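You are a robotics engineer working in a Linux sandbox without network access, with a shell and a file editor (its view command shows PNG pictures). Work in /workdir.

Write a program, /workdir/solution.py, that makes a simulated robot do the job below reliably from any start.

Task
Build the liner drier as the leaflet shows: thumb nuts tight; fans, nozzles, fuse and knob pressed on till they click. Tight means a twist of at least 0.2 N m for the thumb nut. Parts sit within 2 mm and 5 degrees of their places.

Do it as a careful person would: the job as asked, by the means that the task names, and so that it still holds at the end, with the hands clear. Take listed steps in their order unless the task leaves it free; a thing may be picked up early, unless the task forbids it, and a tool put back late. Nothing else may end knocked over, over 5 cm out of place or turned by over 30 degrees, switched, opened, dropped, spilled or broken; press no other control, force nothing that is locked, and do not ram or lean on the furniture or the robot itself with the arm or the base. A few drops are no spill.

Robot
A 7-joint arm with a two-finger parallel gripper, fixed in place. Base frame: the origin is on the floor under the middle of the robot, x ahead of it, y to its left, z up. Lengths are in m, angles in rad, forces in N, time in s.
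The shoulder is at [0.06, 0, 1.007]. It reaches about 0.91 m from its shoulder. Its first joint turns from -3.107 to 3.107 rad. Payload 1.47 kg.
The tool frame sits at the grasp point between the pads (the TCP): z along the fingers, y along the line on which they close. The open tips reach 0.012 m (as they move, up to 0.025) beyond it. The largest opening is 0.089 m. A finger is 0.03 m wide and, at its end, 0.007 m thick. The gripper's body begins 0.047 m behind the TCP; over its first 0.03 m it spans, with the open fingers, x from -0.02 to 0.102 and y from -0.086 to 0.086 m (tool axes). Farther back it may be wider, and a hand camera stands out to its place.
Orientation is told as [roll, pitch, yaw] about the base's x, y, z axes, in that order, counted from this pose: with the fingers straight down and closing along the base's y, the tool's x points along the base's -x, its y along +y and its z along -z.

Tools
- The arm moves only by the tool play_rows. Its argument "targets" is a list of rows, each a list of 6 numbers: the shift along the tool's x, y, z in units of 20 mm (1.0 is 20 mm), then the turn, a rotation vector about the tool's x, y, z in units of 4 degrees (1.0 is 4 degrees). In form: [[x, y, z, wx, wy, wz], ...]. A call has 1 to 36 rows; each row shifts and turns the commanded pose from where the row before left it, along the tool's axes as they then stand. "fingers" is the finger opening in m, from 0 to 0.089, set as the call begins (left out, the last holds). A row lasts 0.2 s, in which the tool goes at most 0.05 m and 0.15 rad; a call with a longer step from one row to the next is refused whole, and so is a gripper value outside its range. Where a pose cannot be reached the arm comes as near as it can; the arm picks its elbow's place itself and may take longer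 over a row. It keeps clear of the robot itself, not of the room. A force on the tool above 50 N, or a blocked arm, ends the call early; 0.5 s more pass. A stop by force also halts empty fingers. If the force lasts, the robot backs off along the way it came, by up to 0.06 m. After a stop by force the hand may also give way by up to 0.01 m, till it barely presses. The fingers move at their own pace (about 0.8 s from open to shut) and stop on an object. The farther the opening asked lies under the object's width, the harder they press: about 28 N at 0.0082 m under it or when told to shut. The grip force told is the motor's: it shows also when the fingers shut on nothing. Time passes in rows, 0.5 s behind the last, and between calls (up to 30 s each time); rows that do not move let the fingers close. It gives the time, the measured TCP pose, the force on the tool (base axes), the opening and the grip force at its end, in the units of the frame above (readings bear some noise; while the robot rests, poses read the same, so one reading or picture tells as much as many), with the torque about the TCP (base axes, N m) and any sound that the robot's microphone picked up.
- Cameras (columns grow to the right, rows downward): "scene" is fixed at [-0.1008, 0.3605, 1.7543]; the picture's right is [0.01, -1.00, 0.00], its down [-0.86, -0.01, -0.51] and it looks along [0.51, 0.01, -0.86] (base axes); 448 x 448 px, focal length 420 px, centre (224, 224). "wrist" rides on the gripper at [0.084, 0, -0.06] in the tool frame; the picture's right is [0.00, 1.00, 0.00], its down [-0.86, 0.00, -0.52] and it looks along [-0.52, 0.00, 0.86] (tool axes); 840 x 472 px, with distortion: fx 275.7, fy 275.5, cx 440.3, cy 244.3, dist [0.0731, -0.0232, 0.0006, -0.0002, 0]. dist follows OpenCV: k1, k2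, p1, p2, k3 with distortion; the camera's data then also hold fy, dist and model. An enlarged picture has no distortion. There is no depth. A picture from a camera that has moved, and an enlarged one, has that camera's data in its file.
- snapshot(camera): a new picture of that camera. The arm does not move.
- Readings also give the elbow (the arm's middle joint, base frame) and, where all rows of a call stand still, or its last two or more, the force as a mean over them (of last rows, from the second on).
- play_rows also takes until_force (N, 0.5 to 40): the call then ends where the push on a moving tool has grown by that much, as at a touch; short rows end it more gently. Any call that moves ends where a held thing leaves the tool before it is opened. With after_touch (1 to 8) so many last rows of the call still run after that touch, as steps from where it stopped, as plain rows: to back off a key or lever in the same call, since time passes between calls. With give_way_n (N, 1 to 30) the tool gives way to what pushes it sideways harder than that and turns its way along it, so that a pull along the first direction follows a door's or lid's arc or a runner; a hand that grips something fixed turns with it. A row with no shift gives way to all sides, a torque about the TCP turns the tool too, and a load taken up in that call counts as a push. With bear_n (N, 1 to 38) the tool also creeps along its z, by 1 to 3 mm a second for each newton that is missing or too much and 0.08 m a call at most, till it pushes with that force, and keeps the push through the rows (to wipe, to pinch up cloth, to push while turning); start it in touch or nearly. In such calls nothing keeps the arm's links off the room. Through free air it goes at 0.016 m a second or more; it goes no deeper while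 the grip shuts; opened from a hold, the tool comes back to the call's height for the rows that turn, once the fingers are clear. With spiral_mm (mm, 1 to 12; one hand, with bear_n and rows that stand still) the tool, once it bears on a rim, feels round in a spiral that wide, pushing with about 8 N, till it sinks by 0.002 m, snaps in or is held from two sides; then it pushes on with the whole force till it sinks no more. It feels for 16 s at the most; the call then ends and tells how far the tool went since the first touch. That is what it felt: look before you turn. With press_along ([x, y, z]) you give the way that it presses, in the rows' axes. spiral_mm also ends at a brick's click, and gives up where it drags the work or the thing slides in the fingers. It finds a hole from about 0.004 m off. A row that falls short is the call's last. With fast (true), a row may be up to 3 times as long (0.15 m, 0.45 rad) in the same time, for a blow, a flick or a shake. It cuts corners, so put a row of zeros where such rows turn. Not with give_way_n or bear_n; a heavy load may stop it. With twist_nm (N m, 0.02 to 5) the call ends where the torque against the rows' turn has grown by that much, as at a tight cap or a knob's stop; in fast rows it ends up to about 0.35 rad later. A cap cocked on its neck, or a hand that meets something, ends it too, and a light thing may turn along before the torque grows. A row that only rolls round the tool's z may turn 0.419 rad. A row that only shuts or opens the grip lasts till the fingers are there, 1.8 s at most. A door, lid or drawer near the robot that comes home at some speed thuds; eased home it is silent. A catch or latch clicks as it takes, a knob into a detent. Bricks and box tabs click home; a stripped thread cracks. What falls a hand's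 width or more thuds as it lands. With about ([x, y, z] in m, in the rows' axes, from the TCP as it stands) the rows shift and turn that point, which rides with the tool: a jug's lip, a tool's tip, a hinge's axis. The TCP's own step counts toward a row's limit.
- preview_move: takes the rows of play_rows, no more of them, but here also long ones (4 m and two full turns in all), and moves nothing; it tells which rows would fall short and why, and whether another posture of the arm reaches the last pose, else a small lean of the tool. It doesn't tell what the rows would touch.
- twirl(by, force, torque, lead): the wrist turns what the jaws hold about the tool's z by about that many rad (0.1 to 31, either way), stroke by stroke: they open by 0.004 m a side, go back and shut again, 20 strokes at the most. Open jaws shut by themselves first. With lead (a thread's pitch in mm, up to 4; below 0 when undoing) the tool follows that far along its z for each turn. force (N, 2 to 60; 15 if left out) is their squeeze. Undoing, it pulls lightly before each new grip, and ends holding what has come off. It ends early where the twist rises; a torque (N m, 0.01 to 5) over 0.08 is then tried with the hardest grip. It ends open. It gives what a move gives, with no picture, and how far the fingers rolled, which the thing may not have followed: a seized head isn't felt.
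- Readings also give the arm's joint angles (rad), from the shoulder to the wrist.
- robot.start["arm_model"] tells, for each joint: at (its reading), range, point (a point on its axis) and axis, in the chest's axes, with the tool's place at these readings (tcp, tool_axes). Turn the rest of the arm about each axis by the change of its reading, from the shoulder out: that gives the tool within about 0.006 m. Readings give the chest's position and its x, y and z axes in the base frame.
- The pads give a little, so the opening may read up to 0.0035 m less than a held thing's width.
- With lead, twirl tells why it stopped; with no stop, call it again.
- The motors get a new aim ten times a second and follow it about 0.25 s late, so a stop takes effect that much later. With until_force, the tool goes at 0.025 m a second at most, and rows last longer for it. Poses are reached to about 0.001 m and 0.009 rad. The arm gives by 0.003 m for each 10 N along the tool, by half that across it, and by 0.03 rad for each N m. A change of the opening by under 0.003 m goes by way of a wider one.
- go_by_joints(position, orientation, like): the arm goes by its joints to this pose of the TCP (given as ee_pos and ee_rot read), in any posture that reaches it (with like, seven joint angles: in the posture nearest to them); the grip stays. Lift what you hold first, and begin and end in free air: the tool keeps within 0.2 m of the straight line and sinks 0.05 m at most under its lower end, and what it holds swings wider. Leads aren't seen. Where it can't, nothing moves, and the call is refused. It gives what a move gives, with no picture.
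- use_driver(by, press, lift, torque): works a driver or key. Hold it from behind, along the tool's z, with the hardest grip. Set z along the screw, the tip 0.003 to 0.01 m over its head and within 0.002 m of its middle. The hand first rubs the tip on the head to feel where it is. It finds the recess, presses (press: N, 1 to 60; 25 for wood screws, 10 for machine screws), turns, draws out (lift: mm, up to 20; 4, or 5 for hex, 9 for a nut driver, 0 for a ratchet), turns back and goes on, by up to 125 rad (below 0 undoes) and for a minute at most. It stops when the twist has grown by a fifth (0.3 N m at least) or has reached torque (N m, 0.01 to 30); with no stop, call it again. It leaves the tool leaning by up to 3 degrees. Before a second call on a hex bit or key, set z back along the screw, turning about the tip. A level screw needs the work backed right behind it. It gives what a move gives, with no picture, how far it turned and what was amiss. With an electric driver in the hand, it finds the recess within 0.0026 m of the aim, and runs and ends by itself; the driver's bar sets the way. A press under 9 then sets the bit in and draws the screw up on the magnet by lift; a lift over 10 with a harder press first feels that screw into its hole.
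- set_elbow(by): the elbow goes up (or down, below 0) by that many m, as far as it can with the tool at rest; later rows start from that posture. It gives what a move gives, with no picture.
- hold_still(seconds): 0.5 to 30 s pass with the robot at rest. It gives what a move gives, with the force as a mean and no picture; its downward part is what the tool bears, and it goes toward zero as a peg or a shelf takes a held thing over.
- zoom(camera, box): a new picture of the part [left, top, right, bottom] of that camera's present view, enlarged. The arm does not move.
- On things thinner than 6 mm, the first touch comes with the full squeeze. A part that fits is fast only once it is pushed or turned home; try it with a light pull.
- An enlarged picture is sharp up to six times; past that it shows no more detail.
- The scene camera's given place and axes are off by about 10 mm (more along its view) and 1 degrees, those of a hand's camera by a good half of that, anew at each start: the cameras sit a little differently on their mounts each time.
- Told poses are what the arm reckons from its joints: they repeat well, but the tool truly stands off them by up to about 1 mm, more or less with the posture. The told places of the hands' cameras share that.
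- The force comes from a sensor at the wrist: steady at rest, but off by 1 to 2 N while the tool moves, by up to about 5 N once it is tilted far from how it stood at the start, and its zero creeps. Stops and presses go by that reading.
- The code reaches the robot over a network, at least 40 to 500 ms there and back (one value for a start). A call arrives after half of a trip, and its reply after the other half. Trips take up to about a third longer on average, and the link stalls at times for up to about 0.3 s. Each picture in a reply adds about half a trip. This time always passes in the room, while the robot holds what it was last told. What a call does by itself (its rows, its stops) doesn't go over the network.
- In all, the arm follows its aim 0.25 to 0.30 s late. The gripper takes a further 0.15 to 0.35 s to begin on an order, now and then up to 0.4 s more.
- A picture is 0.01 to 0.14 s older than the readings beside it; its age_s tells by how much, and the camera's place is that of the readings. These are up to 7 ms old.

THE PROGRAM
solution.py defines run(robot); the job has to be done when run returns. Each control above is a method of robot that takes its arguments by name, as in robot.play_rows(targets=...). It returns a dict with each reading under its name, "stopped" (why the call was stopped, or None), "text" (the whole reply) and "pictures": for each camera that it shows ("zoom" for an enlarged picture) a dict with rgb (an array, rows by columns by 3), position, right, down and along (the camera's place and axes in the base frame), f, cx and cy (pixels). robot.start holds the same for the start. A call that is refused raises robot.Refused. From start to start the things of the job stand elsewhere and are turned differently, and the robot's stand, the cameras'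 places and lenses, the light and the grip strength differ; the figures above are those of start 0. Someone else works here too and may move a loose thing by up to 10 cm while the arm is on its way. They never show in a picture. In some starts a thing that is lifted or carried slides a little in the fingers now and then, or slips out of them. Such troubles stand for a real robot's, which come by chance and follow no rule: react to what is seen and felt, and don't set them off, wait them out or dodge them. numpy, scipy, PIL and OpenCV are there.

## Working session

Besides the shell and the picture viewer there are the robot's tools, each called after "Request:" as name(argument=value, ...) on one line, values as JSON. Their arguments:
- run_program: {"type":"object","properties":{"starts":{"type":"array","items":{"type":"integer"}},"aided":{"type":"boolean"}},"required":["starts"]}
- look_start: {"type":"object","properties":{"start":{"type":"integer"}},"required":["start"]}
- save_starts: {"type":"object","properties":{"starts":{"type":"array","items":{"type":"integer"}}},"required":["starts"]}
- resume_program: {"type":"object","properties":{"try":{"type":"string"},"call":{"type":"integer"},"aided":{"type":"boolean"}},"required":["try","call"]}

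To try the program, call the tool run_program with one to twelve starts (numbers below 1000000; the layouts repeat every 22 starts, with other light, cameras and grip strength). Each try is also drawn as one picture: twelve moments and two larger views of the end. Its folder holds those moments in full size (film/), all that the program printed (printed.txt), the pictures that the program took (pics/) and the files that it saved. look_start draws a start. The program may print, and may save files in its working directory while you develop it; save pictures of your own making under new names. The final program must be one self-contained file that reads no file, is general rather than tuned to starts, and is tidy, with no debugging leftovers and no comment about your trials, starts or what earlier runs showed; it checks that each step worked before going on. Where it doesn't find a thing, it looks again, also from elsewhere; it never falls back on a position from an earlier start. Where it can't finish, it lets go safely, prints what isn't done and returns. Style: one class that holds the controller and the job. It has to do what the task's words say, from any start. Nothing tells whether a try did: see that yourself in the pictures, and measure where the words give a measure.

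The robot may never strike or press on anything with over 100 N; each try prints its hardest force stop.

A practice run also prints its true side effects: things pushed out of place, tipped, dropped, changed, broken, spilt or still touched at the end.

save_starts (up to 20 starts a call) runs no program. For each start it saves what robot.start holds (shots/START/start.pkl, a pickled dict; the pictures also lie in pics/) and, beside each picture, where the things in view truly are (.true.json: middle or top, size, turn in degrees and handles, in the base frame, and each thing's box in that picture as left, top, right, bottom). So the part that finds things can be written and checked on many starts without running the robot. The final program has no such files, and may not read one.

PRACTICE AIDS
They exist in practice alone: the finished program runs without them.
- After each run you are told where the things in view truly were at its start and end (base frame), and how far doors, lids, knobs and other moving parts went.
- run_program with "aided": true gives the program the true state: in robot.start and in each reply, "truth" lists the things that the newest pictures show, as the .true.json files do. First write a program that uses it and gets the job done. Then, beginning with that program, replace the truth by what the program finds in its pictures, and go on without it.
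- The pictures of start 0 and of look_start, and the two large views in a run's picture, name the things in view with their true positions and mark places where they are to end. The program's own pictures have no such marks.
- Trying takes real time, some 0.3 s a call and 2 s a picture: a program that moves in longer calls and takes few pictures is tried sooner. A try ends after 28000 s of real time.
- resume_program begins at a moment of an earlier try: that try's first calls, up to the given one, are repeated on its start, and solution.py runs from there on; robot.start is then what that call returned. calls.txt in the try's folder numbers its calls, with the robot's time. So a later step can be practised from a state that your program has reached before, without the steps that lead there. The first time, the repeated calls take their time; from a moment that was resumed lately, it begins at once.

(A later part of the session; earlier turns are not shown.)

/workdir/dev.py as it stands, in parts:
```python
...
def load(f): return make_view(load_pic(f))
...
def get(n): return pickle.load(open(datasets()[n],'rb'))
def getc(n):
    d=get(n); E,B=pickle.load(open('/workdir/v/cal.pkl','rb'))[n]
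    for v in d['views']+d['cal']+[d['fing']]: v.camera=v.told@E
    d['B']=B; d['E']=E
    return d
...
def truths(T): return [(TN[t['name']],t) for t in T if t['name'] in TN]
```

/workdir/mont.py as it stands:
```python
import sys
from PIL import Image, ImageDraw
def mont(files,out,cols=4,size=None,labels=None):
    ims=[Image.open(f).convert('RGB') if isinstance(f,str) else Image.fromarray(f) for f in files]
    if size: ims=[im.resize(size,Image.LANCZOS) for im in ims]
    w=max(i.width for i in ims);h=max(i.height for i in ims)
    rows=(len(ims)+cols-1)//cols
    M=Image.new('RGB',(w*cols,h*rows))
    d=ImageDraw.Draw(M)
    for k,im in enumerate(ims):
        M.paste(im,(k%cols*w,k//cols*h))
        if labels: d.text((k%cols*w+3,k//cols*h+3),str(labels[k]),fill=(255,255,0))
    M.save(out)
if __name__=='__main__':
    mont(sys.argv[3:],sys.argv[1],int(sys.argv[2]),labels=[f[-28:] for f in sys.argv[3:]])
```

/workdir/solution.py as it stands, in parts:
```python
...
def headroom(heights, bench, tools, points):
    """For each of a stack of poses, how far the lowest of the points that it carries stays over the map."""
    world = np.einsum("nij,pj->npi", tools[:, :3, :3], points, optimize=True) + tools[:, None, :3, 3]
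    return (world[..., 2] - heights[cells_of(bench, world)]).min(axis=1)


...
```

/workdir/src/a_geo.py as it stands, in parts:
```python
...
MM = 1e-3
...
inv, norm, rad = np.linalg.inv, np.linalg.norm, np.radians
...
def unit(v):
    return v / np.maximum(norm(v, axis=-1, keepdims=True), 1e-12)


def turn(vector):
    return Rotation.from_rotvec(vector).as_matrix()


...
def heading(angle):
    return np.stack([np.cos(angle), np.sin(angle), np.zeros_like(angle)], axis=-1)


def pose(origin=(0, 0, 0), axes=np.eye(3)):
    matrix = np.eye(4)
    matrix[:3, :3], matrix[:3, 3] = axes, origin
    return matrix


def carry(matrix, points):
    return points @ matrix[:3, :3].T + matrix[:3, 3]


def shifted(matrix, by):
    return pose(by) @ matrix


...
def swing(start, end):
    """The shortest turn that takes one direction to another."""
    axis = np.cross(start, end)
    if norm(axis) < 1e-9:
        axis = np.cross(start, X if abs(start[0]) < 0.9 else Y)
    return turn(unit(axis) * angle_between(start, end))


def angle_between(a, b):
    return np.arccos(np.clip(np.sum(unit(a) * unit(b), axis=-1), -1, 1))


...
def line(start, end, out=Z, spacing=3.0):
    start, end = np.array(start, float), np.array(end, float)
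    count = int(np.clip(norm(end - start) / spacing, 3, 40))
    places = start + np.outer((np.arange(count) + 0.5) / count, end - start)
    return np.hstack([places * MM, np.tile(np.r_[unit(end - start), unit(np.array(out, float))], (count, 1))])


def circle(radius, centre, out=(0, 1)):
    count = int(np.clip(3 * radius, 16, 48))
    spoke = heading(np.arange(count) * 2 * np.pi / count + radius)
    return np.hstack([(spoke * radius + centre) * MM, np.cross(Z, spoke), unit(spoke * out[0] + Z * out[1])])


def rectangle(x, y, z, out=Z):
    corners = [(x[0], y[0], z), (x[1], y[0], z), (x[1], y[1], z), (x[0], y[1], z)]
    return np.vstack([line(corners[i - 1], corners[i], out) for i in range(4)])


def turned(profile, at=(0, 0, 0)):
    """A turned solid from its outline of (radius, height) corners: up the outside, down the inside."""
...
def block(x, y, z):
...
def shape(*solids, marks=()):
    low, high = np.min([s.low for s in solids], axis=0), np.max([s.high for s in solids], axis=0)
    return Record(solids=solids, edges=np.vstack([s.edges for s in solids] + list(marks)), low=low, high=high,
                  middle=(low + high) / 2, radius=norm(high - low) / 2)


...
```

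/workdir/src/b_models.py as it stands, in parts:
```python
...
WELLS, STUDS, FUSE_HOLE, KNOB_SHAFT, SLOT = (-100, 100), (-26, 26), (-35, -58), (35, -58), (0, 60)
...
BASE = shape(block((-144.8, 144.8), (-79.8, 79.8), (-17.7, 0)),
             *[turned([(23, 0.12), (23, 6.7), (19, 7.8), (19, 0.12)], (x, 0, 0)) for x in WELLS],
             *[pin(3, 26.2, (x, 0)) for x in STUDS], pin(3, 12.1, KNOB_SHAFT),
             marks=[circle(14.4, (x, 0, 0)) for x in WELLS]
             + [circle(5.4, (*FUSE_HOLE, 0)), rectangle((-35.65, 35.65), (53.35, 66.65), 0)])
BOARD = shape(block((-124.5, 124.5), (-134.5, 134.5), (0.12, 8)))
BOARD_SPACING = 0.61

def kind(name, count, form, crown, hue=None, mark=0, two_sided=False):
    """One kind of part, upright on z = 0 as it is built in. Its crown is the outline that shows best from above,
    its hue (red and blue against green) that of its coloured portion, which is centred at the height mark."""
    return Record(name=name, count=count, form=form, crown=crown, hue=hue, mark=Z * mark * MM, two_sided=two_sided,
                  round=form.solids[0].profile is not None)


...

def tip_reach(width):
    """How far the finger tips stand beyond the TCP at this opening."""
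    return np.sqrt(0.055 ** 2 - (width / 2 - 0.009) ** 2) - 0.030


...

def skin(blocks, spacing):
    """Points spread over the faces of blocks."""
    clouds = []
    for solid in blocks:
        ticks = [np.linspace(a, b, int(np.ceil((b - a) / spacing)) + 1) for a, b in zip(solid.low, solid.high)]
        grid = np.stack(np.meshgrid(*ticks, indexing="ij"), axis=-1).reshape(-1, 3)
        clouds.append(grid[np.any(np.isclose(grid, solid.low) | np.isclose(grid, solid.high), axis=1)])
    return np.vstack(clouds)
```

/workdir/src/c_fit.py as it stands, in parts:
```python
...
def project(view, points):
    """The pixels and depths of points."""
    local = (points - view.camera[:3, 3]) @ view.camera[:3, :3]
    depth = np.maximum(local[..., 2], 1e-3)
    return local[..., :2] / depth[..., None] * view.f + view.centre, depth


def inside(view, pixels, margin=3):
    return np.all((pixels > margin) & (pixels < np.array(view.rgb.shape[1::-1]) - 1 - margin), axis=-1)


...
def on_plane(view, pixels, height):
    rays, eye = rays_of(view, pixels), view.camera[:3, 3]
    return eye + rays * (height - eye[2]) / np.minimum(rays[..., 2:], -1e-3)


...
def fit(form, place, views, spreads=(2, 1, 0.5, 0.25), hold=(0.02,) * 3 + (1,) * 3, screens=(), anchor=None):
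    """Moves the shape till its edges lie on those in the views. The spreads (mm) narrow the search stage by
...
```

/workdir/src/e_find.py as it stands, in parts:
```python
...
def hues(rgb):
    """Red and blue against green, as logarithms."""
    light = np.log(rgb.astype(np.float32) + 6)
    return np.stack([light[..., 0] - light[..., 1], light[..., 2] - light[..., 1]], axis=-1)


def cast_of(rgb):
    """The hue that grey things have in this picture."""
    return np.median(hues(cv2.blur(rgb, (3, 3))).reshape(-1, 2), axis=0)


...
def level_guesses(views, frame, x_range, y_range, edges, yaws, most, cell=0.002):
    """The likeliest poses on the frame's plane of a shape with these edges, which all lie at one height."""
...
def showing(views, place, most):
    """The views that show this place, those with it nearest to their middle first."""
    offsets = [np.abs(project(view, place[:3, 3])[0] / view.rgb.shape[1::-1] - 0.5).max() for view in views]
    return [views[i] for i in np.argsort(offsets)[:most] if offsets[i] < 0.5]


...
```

```bash
cd /workdir && python3 - <<'EOF'
s=open('src/b_models.py').read()
a=s.index('def kind('); b=s.index('def tip_reach')
s=s[:a]+'''def kind(name, count, form, crown, colour=None, cover=0, mark=0, two_sided=False):
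    """One kind of part, upright on z = 0 as it is built in. Its crown is the outline that shows best from above.
    Its colour covers at least that share of it from any side, and is centred at the height mark."""
    return Record(name=name, count=count, form=form, crown=crown, colour=colour, cover=cover, mark=Z * mark * MM,
                  two_sided=two_sided, round=form.solids[0].profile is not None)


def rings(height, *radii):
    return np.vstack([circle(radius, Z * height) for radius in radii])


def window(y):
    corners = [(-31, y, 6), (31, y, 6), (31, y, 36), (-31, y, 36)]
    return np.vstack([line(corners[i - 1], corners[i], Y * y) for i in range(4)])


HUE_ANGLES = {"red": 1, "orange": -43, "yellow": -79, "teal": 174, "blue": 121}
MOTOR = kind("motor", 2, shape(turned([(0, 0), (14, 0), (14, 24), (14, 34), (14, 37), (13, 38), (2, 38), (2, 49.2),
                                       (1.2, 50), (0, 50)])), rings(38, 13.5), "blue", 0, 29)
FAN = kind("fan", 2, shape(turned([(21, 0), (21, 11), (19, 11), (19, 0)]),
                           turned([(0, 0), (8, 0), (8, 12.4), (6, 16), (0, 16)])), rings(11, 21, 19, 8))
DUCT = kind("duct", 2, shape(turned([(33, 0), (33, 3.2), (27, 3.2), (27, 66), (24.2, 66), (24.2, 0)])),
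            rings(66, 27, 24.2), "black", 0.4, 33)
BAR = kind("clamp bar", 1, shape(block((-71.4, 71.4), (-10.85, 10.85), (0, 8.65)), marks=[circle(3.5, (x, 0, 8.65)) for x in STUDS]),
           rectangle((-71.4, 71.4), (-10.85, 10.85), 8.65), two_sided=True)
NUT = kind("thumb nut", 2, shape(turned([(12.9, 0), (12.9, 12), (3.8, 12), (3.8, 0)])),
           rings(12, 12.9, 3.8), "yellow", 0.3, 6, two_sided=True)
KNOB = kind("knob", 1, shape(turned([(0, 0), (13, 0), (13, 12), (12.75, 12), (12.75, 15.3), (11.25, 17), (0, 17)])),
            rings(16, 12.5), "yellow", 0.15, 16)
FUSE = kind("fuse", 1, shape(turned([(0, 0), (5, 0), (5, 16), (9, 16), (9, 28.8), (7.8, 30), (0, 30)])),
            rings(29, 8.7), "red", 0.3, 24)
FILTER = kind("filter", 1, shape(block((-35, 35), (-6, 6), (0, 42)), marks=[window(-6), window(6)]),
              rectangle((-35, 35), (-21, 21), 12), "blue", 0.15, 21, two_sided=True)
BARREL = kind("heater barrel", 2, shape(turned([(23, 0), (23, 9), (27, 9), (27, 26), (27, 36), (23.5, 36), (23.5, 26),
                                                (19, 26), (19, 0)])), rings(36, 27, 23.5), "orange", 0.25, 26)
NOZZLE = kind("nozzle", 2, shape(turned([(23, 0), (23, 9), (27, 9), (27, 24), (17, 58.8), (13.4, 58.8), (20, 24), (20, 0)])),
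              rings(58.8, 17, 13.4), "teal", 0.3, 30)
KINDS = MOTOR, FAN, DUCT, BAR, NUT, KNOB, FUSE, FILTER, BARREL, NOZZLE
FILTER_FLAT = pose([0, 0.021, 0.006], turn(X * np.pi / 2))

TABLE = shape(block((298, 397), (165, 264), (0.12, 7)),
              marks=[line((x, -200, 0), (x + 290, -200, 0), spacing=8) for x in (-460, -170, 120, 410)]
              + [line((-460, -200, 0), (-460, 180, 0), spacing=6)])


'''+s[b:]
open('src/b_models.py','w').write(s)
EOF
cat >> src/e_find.py <<'EOF'
def paint(view, colour):
    """Tells for each pixel whether it has this colour."""
    if colour not in view.layers:
        rgb = cv2.blur(view.rgb, (3, 3))
        if colour == "black":
            view.layers[colour] = rgb.max(axis=2) < 0.48 * np.percentile(rgb.max(axis=2), 70)
        else:
            tint = hues(rgb) - view.cast
            length = norm(tint, axis=-1)
            view.layers[colour] = (length > 0.33) & (tint @ heading(rad(HUE_ANGLES[colour]))[:2] > 0.95 * length)
    return view.layers[colour]


def cover_of(part, place, view):
    """The share of the part's silhouette that has the part's colour."""
    mask = np.zeros(view.rgb.shape[:2], np.uint8)
    pixels = np.clip(project(view, carry(place, part.form.edges[:, :3]))[0], -5000, 5000)
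    cv2.fillConvexPoly(mask, cv2.convexHull(pixels.astype(np.int32)), 1)
    return paint(view, part.colour)[mask > 0].sum() / max(mask.sum(), 1)


def lowest(form, place):
    return carry(place, form.edges[:, :3])[:, 2].min()


def tilts(angles, spacing):
    """Turns that lean the z axis by these angles, all the way round."""
    return [turn(heading(way) * angle) for angle in angles
            for way in np.linspace(0, 2 * np.pi, max(int(round(2 * np.pi * np.sin(angle) / spacing)), 1), endpoint=False)]


def best_fit(part, guesses, views, screens=()):
    """The best that comes of fitting the part from each of the guessed poses."""
    results = [Record(pose=place) for place in guesses]
    for spreads, keep in (((4, 2), 6), ((2, 1), 3), ((1, 0.5), 1)):
        results = [fit(part.form, r.pose, views, spreads, (0.01,) * 3 + (0.5,) * 3, screens) for r in results]
        results = sorted(results, key=lambda r: -r.share)[:keep]
    return results[0]


def colour_spots(part, views, height):
    """Where the views show patches of the part's colour and size, taken to lie at this height."""
    spots = []
    for view in views:
        mask = cv2.morphologyEx(paint(view, part.colour).astype(np.uint8), cv2.MORPH_CLOSE, np.ones((5, 5)))
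        _, _, stats, centres = cv2.connectedComponentsWithStats(mask)
        for (x, y, wide, high, area), centre in zip(stats[1:], centres[1:]):
            spot = on_plane(view, centre, height)
            radius = part.form.radius * view.f / project(view, spot)[1]
            if 0.08 < area / radius ** 2 and max(wide, high) < 2.4 * radius and inside(view, np.array([[x, y], [x + wide, y + high]]), 1).all():
                spots.append(spot)
    return spots


EOF
cat > t14.py <<'EOF'
from dev import *
FR=pickle.load(open('v/frames.pkl','rb'))
for n in map(int,sys.argv[1:]):
    d=getc(n); V=d['views']; cast=np.median([cast_of(w.rgb) for w in V],0)
    for v in V: v.cast=cast
    tr=truths(d['truth']); t0=time.time(); print('start',n)
    for k in KINDS:
        G=level_guesses(V,shifted(FR[n],Z*0.004),(-0.5,0.7),(-0.22,0.28),k.crown,[0] if k.round else rad(np.arange(0,180,2)),k.count+4)
        out=[]
        for g in G:
            if k is FILTER: g=g@FILTER_FLAT
            vs=showing(V,g,3)
            if not vs: continue
            r=best_fit(k,[g],vs); c=carry(r.pose,k.form.middle)
            e=min([norm(c-t['centre'])*1000 for kk,t in tr if kk is k],default=-1)
            cov=np.mean([cover_of(k,r.pose,v) for v in vs]) if k.colour else 1
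            if cov>=k.cover: out.append('%s%.2f/%.2f/%d/%d°'%('*' if 0<=e<6 else '',r.share,cov,(lowest(k.form,r.pose)-.74)*1000,np.degrees(angle_between(r.pose[:3,2],Z))))
        print('  ',k.name[:6],[t['tilt'] for kk,t in tr if kk is k],*out)
    print('  t %.1f'%(time.time()-t0))
EOF
python3 t14.py 0 2 7 11
```

```text
start 0
   motor [0, 90] 0.31/0.00/15/13° *0.42/0.01/8/2° 0.45/0.00/-6/3° 0.23/0.00/3/5° 0.31/0.00/-1/4° 0.29/0.00/19/10°
   fan [0, 0] *0.56/1.00/0/11° *0.48/1.00/0/12° 0.33/1.00/-4/3° 0.29/1.00/7/10° 0.33/1.00/6/6° 0.32/1.00/16/4°
   duct [0, 0] *0.61/0.96/8/0° *0.68/0.94/8/0° 0.36/0.41/-21/3°
   clamp  [0] *0.75/1.00/9/6° 0.28/1.00/-11/6° 0.39/1.00/-7/25° 0.30/1.00/-10/6° 0.19/1.00/0/13°
   thumb  [0, 0] *0.64/0.94/10/2° *0.55/0.89/0/6°
   knob [0] 0.58/0.93/10/1° *0.50/0.77/0/0° 0.48/0.89/-6/19°
   fuse [] 0.61/0.74/0/5°
   filter [90] *0.46/0.42/5/85°
   heater [0, 0] *0.62/0.52/1/0° *0.62/0.70/8/0°
   nozzle [16, 105] 0.45/0.51/0/12°
  t 7.5
start 2
   motor [0, 22] *0.49/0.02/8/1° 0.35/0.00/14/13° 0.26/0.00/-4/6° 0.23/0.00/6/5° 0.44/0.00/-27/9° 0.45/0.00/14/14°
   fan [0, 0] *0.58/1.00/7/10° *0.63/1.00/0/0° 0.32/1.00/4/8° 0.28/1.00/6/8° 0.29/1.00/3/18° 0.35/1.00/17/10°
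   duct [0, 0] *0.66/0.91/8/0° *0.71/0.92/9/0° 0.33/0.40/-23/6° 0.21/0.44/-23/9°
   clamp  [0] *0.74/1.00/8/3° 0.50/1.00/-7/11° 0.33/1.00/-5/13° 0.41/1.00/6/16° 0.25/1.00/0/27°
   thumb  [0, 0] *0.67/0.53/6/4° *0.68/0.92/3/6°
   knob [28] *0.64/0.67/0/28° 0.46/0.50/3/2° 0.62/0.89/4/6°
   fuse [] 0.67/0.78/9/1°
   filter [90] *0.60/0.39/5/94°
   heater [0, 0] *0.69/0.75/8/0° *0.64/0.74/0/0°
   nozzle [0, 0] *0.70/0.56/0/0° *0.64/0.72/6/0°
  t 7.3
start 7
   motor [0, 90] 0.30/0.00/3/27° 0.26/0.00/-19/4° 0.31/0.00/-6/10° 0.32/0.00/22/19° 0.25/0.00/-3/17° *0.48/0.05/0/0°
   fan [0, 0] *0.59/1.00/6/9° *0.49/1.00/-2/11° 0.37/1.00/14/4° 0.32/1.00/5/26° 0.31/1.00/15/6° 0.31/1.00/8/15°
   duct [0, 0] *0.66/0.92/0/0° *0.67/0.96/7/0°
   clamp  [0] *0.65/1.00/6/3° 0.49/1.00/-38/35° 0.52/1.00/-42/9° 0.42/1.00/-4/16° 0.41/1.00/-46/14°
   thumb  [33, 32] *0.40/0.96/-1/20° *0.42/0.89/0/22°
   knob [0] *0.60/0.83/7/0° 0.39/0.88/-6/18° 0.37/0.95/-3/19°
   fuse [] 0.71/0.85/8/1°
   filter [90] *0.61/0.41/3/87°
   heater [0, 0] *0.69/0.64/8/0° *0.67/0.70/7/0°
   nozzle [0, 0] *0.61/0.83/6/0° *0.52/0.69/7/0°
  t 7.2
start 11
   motor [0, 0] *0.49/0.02/0/4° *0.49/0.03/0/2° 0.25/0.00/-11/16° 0.42/0.00/-4/7° 0.24/0.00/7/9° 0.32/0.00/-3/20°
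   fan [0, 0] *0.55/1.00/0/11° *0.77/1.00/0/7° 0.26/1.00/13/5° 0.28/1.00/9/4° 0.27/1.00/6/6° 0.29/1.00/9/14°
   duct [0, 0] *0.66/0.95/8/0° *0.75/0.96/7/0°
   clamp  [0] *0.79/1.00/5/4° 0.33/1.00/-13/12° 0.42/1.00/-22/3° 0.35/1.00/-14/14° 0.51/1.00/-36/54°
   thumb  [0, 40] *0.58/0.90/-1/5° *0.32/0.74/0/14°
   knob [0] 0.34/0.78/-7/27° *0.60/0.84/2/2° 0.42/0.88/-1/11°
   fuse [] 0.65/0.88/7/6°
   filter [90] *0.59/0.41/5/92°
   heater [0, 0] *0.61/0.70/7/0° *0.62/0.69/9/0°
   nozzle [0, 18] *0.52/0.74/8/0°
  t 7.5
```

```bash
cd /workdir && python3 - <<'EOF'
s=open('src/b_models.py').read()
a=s.index('KINDS = MOTOR'); b=s.index('def tip_reach')
s=s[:a]+'''RING = kind("spare ring", 1, shape(turned([(12, 0), (12, 10), (6, 10), (6, 0)])), rings(10, 12, 6), "black", 0.4, 5, two_sided=True)
KINDS = DUCT, BARREL, NOZZLE, FILTER, BAR, FAN, NUT, KNOB, FUSE, RING, MOTOR
FILTER_FLAT = pose([0, 0.021, 0.006], turn(X * np.pi / 2))

# The bench's frame has x along the front edge and y toward the back. What stands along the back is kept clear of.
TABLE_EDGES = (-0.46, 1.2), (-0.2, 0.6)
TABLE = shape(block((298, 397), (165, 264), (0.12, 7)),
              marks=[line((x, -200, 0), (x + 290, -200, 0), spacing=8) for x in (-460, -170, 120, 410)]
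              + [line((-460, -200, 0), (-460, 180, 0), spacing=6)])
LEAFLET = shape(block((-456, -35), (0, 4), (0, 345))), pose([0, 0.195, 0.005], turn(-X * rad(28)))
POLISHER = shape(block((-65, 65), (-61, 61), (0.12, 47)), block((33, 57), (-66, -61), (8, 26)),
                 turned([(0, 47), (34, 47), (34, 50.4), (25.5, 60), (25.5, 101), (16, 101), (16, 126), (0, 126)])), pose([0.2, 0.24, 0])
BACK_ROW = shape(block((-25, 105), (265, 365), (0, 32)), turned([(0, 0), (27, 0), (27, 28), (0, 28)], (347, 215, 0)),
                 block((486, 1100), (85, 222), (0, 5)), *[block((x - 8, x + 8), (215, 280), (0, 13)) for x in (490, 558, 625)],
                 block((400, 1100), (295, 380), (0, 160)), block((-460, 1100), (380, 480), (0, 600)))


'''+s[b:]
s=s[:s.index('def skin(')]
open('src/b_models.py','w').write(s)
EOF
cat > src/f_map.py <<'EOF'
# ---------------------------------------------------------------- the height map of the bench

CELL, MAP_CORNER, MAP_SIZE = 0.002, np.array([-0.8, -0.5]), (900, 480)


def ticks(start, end, spacing):
    return np.linspace(start, end, int(np.ceil(norm(np.subtract(end, start)) / spacing)) + 1)


def skin(solids, spacing):
    """Points spread over the outside of solids. Turned ones are taken as closed at both ends."""
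    clouds = []
    for solid in solids:
        if solid.profile is None:
            for axis in range(3):
                spans = [(a, b) if i == axis else ticks(a, b, spacing) for i, (a, b) in enumerate(zip(solid.low, solid.high))]
                clouds.append(np.stack(np.meshgrid(*spans), axis=-1).reshape(-1, 3))
        else:
            corners = np.vstack([[0, solid.low[2]], solid.profile[:solid.profile[:, 1].argmax() + 1], [0, solid.high[2]]])
            for radius, height in np.vstack([ticks(a, b, spacing) for a, b in zip(corners, corners[1:])]):
                clouds.append(heading(ticks(0, 2 * np.pi, spacing / max(radius, 1e-6))) * radius + Z * height + solid.at)
    return np.vstack(clouds)


def skin_of(form, spacing):
    if spacing not in form.skins:
        form.skins[spacing] = skin(form.solids, spacing)
    return form.skins[spacing]


def cells_of(bench, points):
    flat = (points[..., :2] - bench[:2, 3]) @ bench[:2, :2]
    index = np.clip(np.rint((flat - MAP_CORNER) / CELL).astype(int), 0, np.subtract(MAP_SIZE, 1))
    return index[..., 0], index[..., 1]


def raised(heights, bench, bodies):
    """The height map with these (shape, pose) bodies added."""
    heights = heights.copy()
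    for form, place in bodies:
        points = carry(place, skin_of(form, 0.7 * CELL))
        np.maximum.at(heights, cells_of(bench, points), points[:, 2].astype(np.float32))
    return heights


def widened(heights, margin):
    size = 2 * int(round(margin / CELL)) + 1
    return cv2.dilate(heights, cv2.getStructuringElement(cv2.MORPH_ELLIPSE, (size, size)))


def headroom(heights, bench, tools, points):
    """For each of a stack of poses, how far the lowest of the points that it carries stays over the map."""
    local = inv(bench) @ tools
    local[:, :2, 3] -= MAP_CORNER - CELL / 2
    local[:, :2] /= CELL
    local[:, 2, 3] += bench[2, 3]
    x, y, z = (local[:, :3].astype(np.float32) @ np.c_[points, np.ones(len(points))].T.astype(np.float32)).transpose(1, 0, 2)
    under = heights[np.clip(x.astype(int), 0, MAP_SIZE[0] - 1), np.clip(y.astype(int), 0, MAP_SIZE[1] - 1)]
    return (z - under).min(axis=1)


def survey_site(views, guess):
    """The bench's frame with two height maps: the floor that parts lie on, and all that is fixed."""
    flat = (0.02, 0.02, 1e-5, 1e-4, 1e-4, 1)
    corner = np.vstack([TABLE.edges[::3]]) * [1, 1, 0, 1, 1, 1, 1, 1, 1]
    starts = level_guesses(views, guess, (-0.08, 0.08), (-0.08, 0.08), corner[np.abs(corner[:, 5]) < 0.1], rad(np.arange(-6, 6.1, 0.5)), 3, 0.004)
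    bench = max((fit(TABLE, start, views, (8, 4, 2, 1), flat) for start in starts + [guess]), key=lambda r: r.share).pose
    bench = pose([*bench[:2, 3], guess[2, 3]], turn(Z * np.arctan2(bench[1, 0], bench[0, 0])))
    x, y = np.meshgrid(*[corner + np.arange(size) * CELL for corner, size in zip(MAP_CORNER, MAP_SIZE)], indexing="ij")
    floor = np.where((x > TABLE_EDGES[0][0]) & (y > TABLE_EDGES[1][0]), bench[2, 3], bench[2, 3] - 0.1).astype(np.float32)
    low = [(TABLE, bench)]
    for side in (-0.5 * BOARD_SPACING, 0.5 * BOARD_SPACING):
        starts = level_guesses(views, bench, (side - 0.2, side + 0.2), (-0.2, 0.2), rectangle((-124.5, 124.5), (-134.5, 134.5), 8)[::2],
                               rad(np.arange(-10, 10.1, 1)), 1, 0.004)
        low += [(BOARD, fit(BOARD, start, views, (4, 2, 1), flat).pose) for start in starts]
    tall = [(form, fit(form, bench @ place, views, (12, 8, 4, 2, 1), flat).pose) for form, place in (LEAFLET, POLISHER)]
    floor = raised(floor, bench, low)
    fixed = raised(floor, bench, tall)
    for solid in BACK_ROW.solids:
        within = (x >= solid.low[0]) & (x <= solid.high[0]) & (y >= solid.low[1]) & (y <= solid.high[1])
        fixed[within] = np.maximum(fixed[within], bench[2, 3] + solid.high[2])
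    return Record(bench=bench, floor=floor, fixed=fixed, tall=tall, low=low)


EOF
sed -i 's/middle=(low + high) \/ 2, radius=norm(high - low) \/ 2)/middle=(low + high) \/ 2, radius=norm(high - low) \/ 2, skins={})/' src/a_geo.py
mv src/f_map.py src/e_map.py; mv src/e_find.py src/f_find.py
python3 - <<'EOF'
s=open('src/f_find.py').read()
a=s.index('def lowest(')
s=s[:a]+'''def tilts(angles, spacing):
    """Turns that lean the z axis by these angles (degrees), all the way round."""
    return [turn(heading(way) * angle) for angle in rad(angles)
            for way in np.linspace(0, 2 * np.pi, max(int(round(2 * np.pi * np.sin(angle) / rad(spacing))), 1), endpoint=False)]


def rested(site, form, place):
    """The pose, raised or lowered till the shape rests on the floor under it."""
    return shifted(place, -Z * headroom(site.floor, site.bench, place[None], skin_of(form, 0.004))[0])


def squared(kind, place):
    """The nearest pose in which the part stands square on one of its faces, or lies on its side."""
    up = place[2, :3]
    if kind.round and abs(up[2]) < 0.7:
        sag = NOZZLE_SAG if kind is NOZZLE else 0
        up = unit(up * [1, 1, 0]) * np.cos(sag) - Z * np.sin(sag)
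    else:
        up = np.sign(up) * (np.abs(up) == np.abs(up).max())
    axes = swing(place[:3, :3] @ up, Z) @ place[:3, :3] if up @ place[2, :3] < 1 - 1e-12 else place[:3, :3]
    return pose(carry(place, kind.form.middle) - axes @ kind.form.middle, axes)


def best_fit(site, kind, guesses, views, screens=(), coarse=4):
    """The best that comes of fitting the part from each of the guessed poses. One that rests square is preferred."""
    def worth(result):
        gap = abs(rested(site, kind.form, result.pose)[2, 3] - result.pose[2, 3])
        return result.share * np.clip(1.2 - gap / 0.02, 0, 1)

    finest = max(np.min([project(view, guesses[0][:3, 3])[1] / view.f for view in views]) / MM * 0.7, 0.25)
    spreads, results = np.geomspace(coarse, finest, 5), [Record(pose=place) for place in guesses]
    for stage, keep in ((spreads[:2], 6), (spreads[1:4], 2), (spreads[3:], 1)):
        results = [fit(kind.form, r.pose, views, stage, (0.01,) * 3 + (0.5,) * 3, screens) for r in results]
        results = sorted(results, key=worth, reverse=True)[:keep]
    free = results[0]
    square = fit(kind.form, rested(site, kind.form, squared(kind, free.pose)), views, spreads[1:], (0.01, 0.01, 1e-4, 1e-3, 1e-3, 0.5), screens)
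    best = square if square.share > 0.88 * worth(free) else free
    cover = np.mean([cover_of(kind, best.pose, view) for view in views]) if kind.cover else 0
    return Record(kind=kind, pose=best.pose, share=worth(best) * (cover >= kind.cover), square=best is square)


def colour_spots(kind, views, height):
    """Where the views show patches of the part's colour and size, taken to lie at this height."""
    spots = []
    for view in views if kind.colour else ():
        mask = cv2.morphologyEx(paint(view, kind.colour).astype(np.uint8), cv2.MORPH_CLOSE, np.ones((5, 5)))
        _, _, stats, centres = cv2.connectedComponentsWithStats(mask)
        for (x, y, wide, high, area), centre in zip(stats[1:], centres[1:]):
            spot = on_plane(view, centre, height)
            radius = kind.form.radius * view.f / project(view, spot)[1]
            whole = inside(view, np.array([[x, y], [x + wide, y + high]]), 1).all()
            if whole and area > max(kind.cover, 0.08) * radius ** 2 and max(wide, high) < 2.4 * radius:
                spots.append(spot)
    return spots


def tumbled(site, kind, pivot, spot, view):
    """Guesses at a part in all the attitudes that it can rest in, each with its pivot on the sight line to the spot."""
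    attitudes = tilts([0, 18, 36], 20) + tilts([90 + np.degrees(NOZZLE_SAG) * (kind is NOZZLE)], 20) + tilts([180] * (not kind.two_sided), 20)
    if not kind.round:
        flat = FILTER_FLAT[:3, :3] if kind is FILTER else np.eye(3)
        attitudes = [turn(Z * yaw) @ axes for yaw in rad(np.arange(0, 180, 12)) for axes in (flat, flat @ turn(X * np.pi / 2))]
    guesses = []
    for axes in attitudes:
        height = carry(rested(site, kind.form, pose(spot - axes @ pivot, axes)), pivot)[2]
        guesses.append(pose(on_plane(view, project(view, spot)[0], height) - axes @ pivot, axes))
    return guesses


def find_parts(site, views, wanted, known, x_range, y_range):
    """Finds up to so many parts of each wanted kind in this area of the bench, apart from the known bodies."""
    found = []

    def vacant(point):
        bodies = known + [(part.kind.form, part.pose) for part in found]
        cell = cells_of(site.bench, point)
        clear = site.floor[cell] > site.bench[2, 3] - 0.01 and site.fixed[cell] < site.floor[cell] + 0.015
        local = [(form, carry(inv(place), point)) for form, place in bodies]
        return clear and not any(np.all((p > form.low - 0.002) & (p < form.high + 0.002)) for form, p in local)

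    def consider(kind, guesses, enough):
        near = showing(views, guesses[0] @ pose(kind.form.middle), 3)
        if near and vacant(carry(guesses[0], kind.form.middle)):
            part = best_fit(site, kind, guesses, near, known)
            if part.share > enough and vacant(carry(part.pose, kind.form.middle)):
                return [part]
        return []

    def lacking(kind):
        return sum(part.kind is kind for part in found) < wanted[kind.name]

    def accept(parts):
        for part in sorted(parts, key=lambda part: -part.share):
            if lacking(part.kind) and vacant(carry(part.pose, part.kind.form.middle)):
                found.append(part)

    kinds, levels = [kind for kind in KINDS if wanted.get(kind.name)], {}
    for kind in kinds:
        yaws = [0] if kind.round else rad(np.arange(0, 180, 2))
        places = level_guesses(views, shifted(site.bench, Z * 0.004), x_range, y_range, kind.crown, yaws, 40)
        places = [place @ FILTER_FLAT if kind is FILTER else place for place in places]
        levels[kind.name] = [place for place in places if vacant(carry(place, kind.form.middle))][:wanted[kind.name] + 3]
    accept([part for kind in kinds for place in levels[kind.name] for part in consider(kind, [place], 0.45)])
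    for kind in filter(lacking, kinds):
        parts, tried = [], []
        spots = [(kind.mark, spot) for spot in colour_spots(kind, views, site.bench[2, 3] + 0.004 + kind.mark[2])]
        spots += [(kind.form.middle, carry(place, kind.form.middle)) for place in levels[kind.name][:3]]
        for pivot, spot in spots:
            if vacant(spot) and all(norm((spot - other)[:2]) > 0.012 for other in tried):
                tried.append(spot)
                for view in showing(views, pose(spot), 1):
                    parts += consider(kind, tumbled(site, kind, pivot, spot, view), 0.3)
        accept(parts)
    return found


'''
open('src/f_find.py','w').write(s)
s=open('src/b_models.py').read()
s=s.replace("FILTER_FLAT =","NOZZLE_SAG = rad(16)\nFILTER_FLAT =")
open('src/b_models.py','w').write(s)
EOF
cat > t15.py <<'EOF'
from dev import *
FR=pickle.load(open('v/frames.pkl','rb'))
for n in map(int,sys.argv[1:]):
    d=getc(n); V=d['views']; cast=np.median([cast_of(w.rgb) for w in V],0)
    for v in V: v.cast=cast
    tr=truths(d['truth']); t0=time.time()
    site=survey_site(V,d['bench']); t1=time.time()
    P=find_parts(site,V,{k.name:k.count for k in KINDS},[(BASE,d['B'])],(-0.5,0.7),(-0.22,0.28))
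    out=[]
    for k in KINDS:
        o=[]
        for p in P:
            if p.kind is k:
                c=carry(p.pose,k.form.middle); e,tt=min([(norm(c-t['centre'])*1000,t['tilt']) for kk,t in tr if kk is k],default=(-1,0))
                ti=np.degrees(angle_between(p.pose[:3,2],Z))
                o.append('%.2f'%p.share+(' e%d'%e if e>3 else '')+(' %d°/%d'%(ti,tt) if abs(ti-tt)>4 else ''))
        out.append(k.name[:3]+':'+','.join(o)+(' MISSING' if len(o)<k.count else ''))
    print(n,'t%.0f+%.0f'%(t1-t0,time.time()-t1),'b',((site.bench-FR[n])[:2,3]*1000).round(0),[(carry(inv(site.bench),p[:3,3])[:2]*1000).round(0).tolist() for f,p in site.tall],*out)
    pickle.dump((site.bench,site.floor,site.fixed,[(p.kind.name,p.pose,p.share) for p in P]),open('v/parts%d.pkl'%n,'wb'))
EOF
export OMP_NUM_THREADS=1; (python3 t15.py 0 1 2 3 4 5 6 > v/o1.txt 2>&1 &  python3 t15.py 7 8 10 11 15 16 19 > v/o2.txt 2>&1; wait); cat v/o1.txt v/o2.txt
```

```text
0 t2+23 b [-24.  -8.] [[3.0, 226.0], [224.0, 249.0]] duc:0.69,0.58 hea:0.59,0.58 noz:0.56 e6,0.48 e5 fil:0.39 cla:0.73 e3 6°/0 fan:0.58,0.43 thu:0.56,0.47 kno:0.48 fus:0.61 spa:0.48 mot:0.58 e273 179°/90,0.42
1 t1+23 b [ 0. -0.] [[0.0, 196.0], [201.0, 240.0]] duc:0.59,0.58 hea:0.63,0.60 noz:0.63 e4,0.62 e4 fil:0.63 cla:0.82 fan:0.59,0.46 thu:0.68 4°/0,0.52 kno:0.60 fus:0.58 spa:0.46 mot:0.54 e4,0.44 e3
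2 t1+19 b [14.  1.] [[-2.0, 203.0], [199.0, 222.0]] duc:0.66,0.48 hea:0.69,0.59 noz:0.66 e4,0.57 e4 fil:0.57 85°/90 cla:0.71 4°/0 fan:0.60,0.59 thu:0.62,0.59 kno:0.60 fus:0.66 spa:0.50 14°/0 mot:0.45,0.50
3 t2+23 b [-15.  -2.] [[-1.0, 207.0], [199.0, 262.0]] duc:0.67,0.66 hea:0.63,0.59 noz:0.48 e5 MISSING fil:0.66 cla:0.55 fan:0.55,0.51 thu:0.66 5°/0,0.55 kno:0.62 fus:0.65 spa:0.41 mot:0.47,0.42
4 t1+17 b [-17.  17.] [[1.0, 195.0], [223.0, 240.0]] duc:0.67,0.64 hea:0.62,0.60 noz:0.63 e4,0.52 e6 fil:0.51 cla:0.66 fan:0.68,0.56 e3 18°/12 thu:0.61 4°/0,0.60 kno:0.61 fus:0.61 spa:0.46 8°/0 mot:0.46,0.40
5 t1+14 b [0. 0.] [[-0.0, 195.0], [199.0, 241.0]] duc:0.71,0.71 hea:0.61,0.56 noz:0.65 e4,0.61 e4 fil:0.56 cla:0.77 e3 fan:0.59,0.58 thu:0.63,0.54 kno:0.62 fus:0.69 spa:0.51 11°/0 mot:0.46 MISSING
6 t1+9 b [-17.  17.] [[2.0, 195.0], [224.0, 240.0]] duc:0.61,0.59 hea:0.62,0.59 noz:0.55 e4,0.54 e6 fil:0.56 cla:0.75 fan:0.58,0.54 thu:0.62,0.57 kno:0.63 fus:0.63 spa:0.45 mot:0.48,0.46
7 t1+14 b [0. 0.] [[-1.0, 195.0], [200.0, 240.0]] duc:0.63,0.59 hea:0.67,0.59 noz:0.62 e4,0.47 e5 fil:0.57 cla:0.61 fan:0.64,0.54 thu:0.54 38°/33,0.53 37°/32 kno:0.58 fus:0.66 spa:0.46 mot:0.45,0.45
8 t1+20 b [-0. -0.] [[0.0, 196.0], [201.0, 240.0]] duc:0.60,0.55 hea:0.60,0.56 noz:0.58 e4,0.54 e4 fil:0.53 cla:0.76 fan:0.59,0.55 thu:0.59,0.49 kno:0.56 fus:0.65 spa:0.40 mot:0.51,0.49
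10 t2+17 b [ -5. -14.] [[-20.0, 210.0], [182.0, 246.0]] duc:0.69,0.65 hea:0.68,0.65 noz:0.58 e4,0.56 e4 fil:0.55 cla:0.51 e6 4°/25 fan:0.63,0.63 thu:0.55,0.46 kno:0.61 fus:0.65 spa:0.47 mot:0.51,0.48
11 t2+29 b [-26.   2.] [[-2.0, 219.0], [198.0, 239.0]] duc:0.70,0.62 hea:0.60,0.54 noz:0.50 e5,0.48 e4 fil:0.52 cla:0.77 4°/0 fan:0.65,0.53 167°/0 thu:0.53 5°/0,0.59 e3 44°/40 kno:0.55 fus:0.58 spa:0.43 mot:0.46,0.45
15 t1+18 b [-0. -0.] [[-0.0, 194.0], [201.0, 239.0]] duc:0.63,0.56 e3 hea:0.51,0.44 noz:0.55 e5,0.45 e6 fil:0.55 e3 cla:0.45 fan:0.66,0.54 e4 13°/0 thu:0.59,0.51 kno:0.56 fus:0.59 spa:0.49 5°/0 mot:0.48,0.45 e143 11°/0
16 t2+16 b [-37.   2.] [[-3.0, 217.0], [211.0, 240.0]] duc:0.70,0.68 hea:0.68,0.61 noz:0.57 e4,0.56 e5 fil:0.63 cla:0.85 fan:0.61,0.60 thu:0.60 4°/0,0.54 kno:0.58 fus:0.54 spa:0.49 mot:0.63,0.49
19 t1+15 b [-0. -0.] [[-0.0, 196.0], [200.0, 241.0]] duc:0.67,0.59 hea:0.55,0.50 12°/17 noz:0.54 e4,0.44 e5 fil:0.53 cla:0.68 5°/0 fan:0.65,0.56 thu:0.61,0.60 kno:0.57 fus:0.55 spa:0.41 mot:0.46 e3,0.45
```

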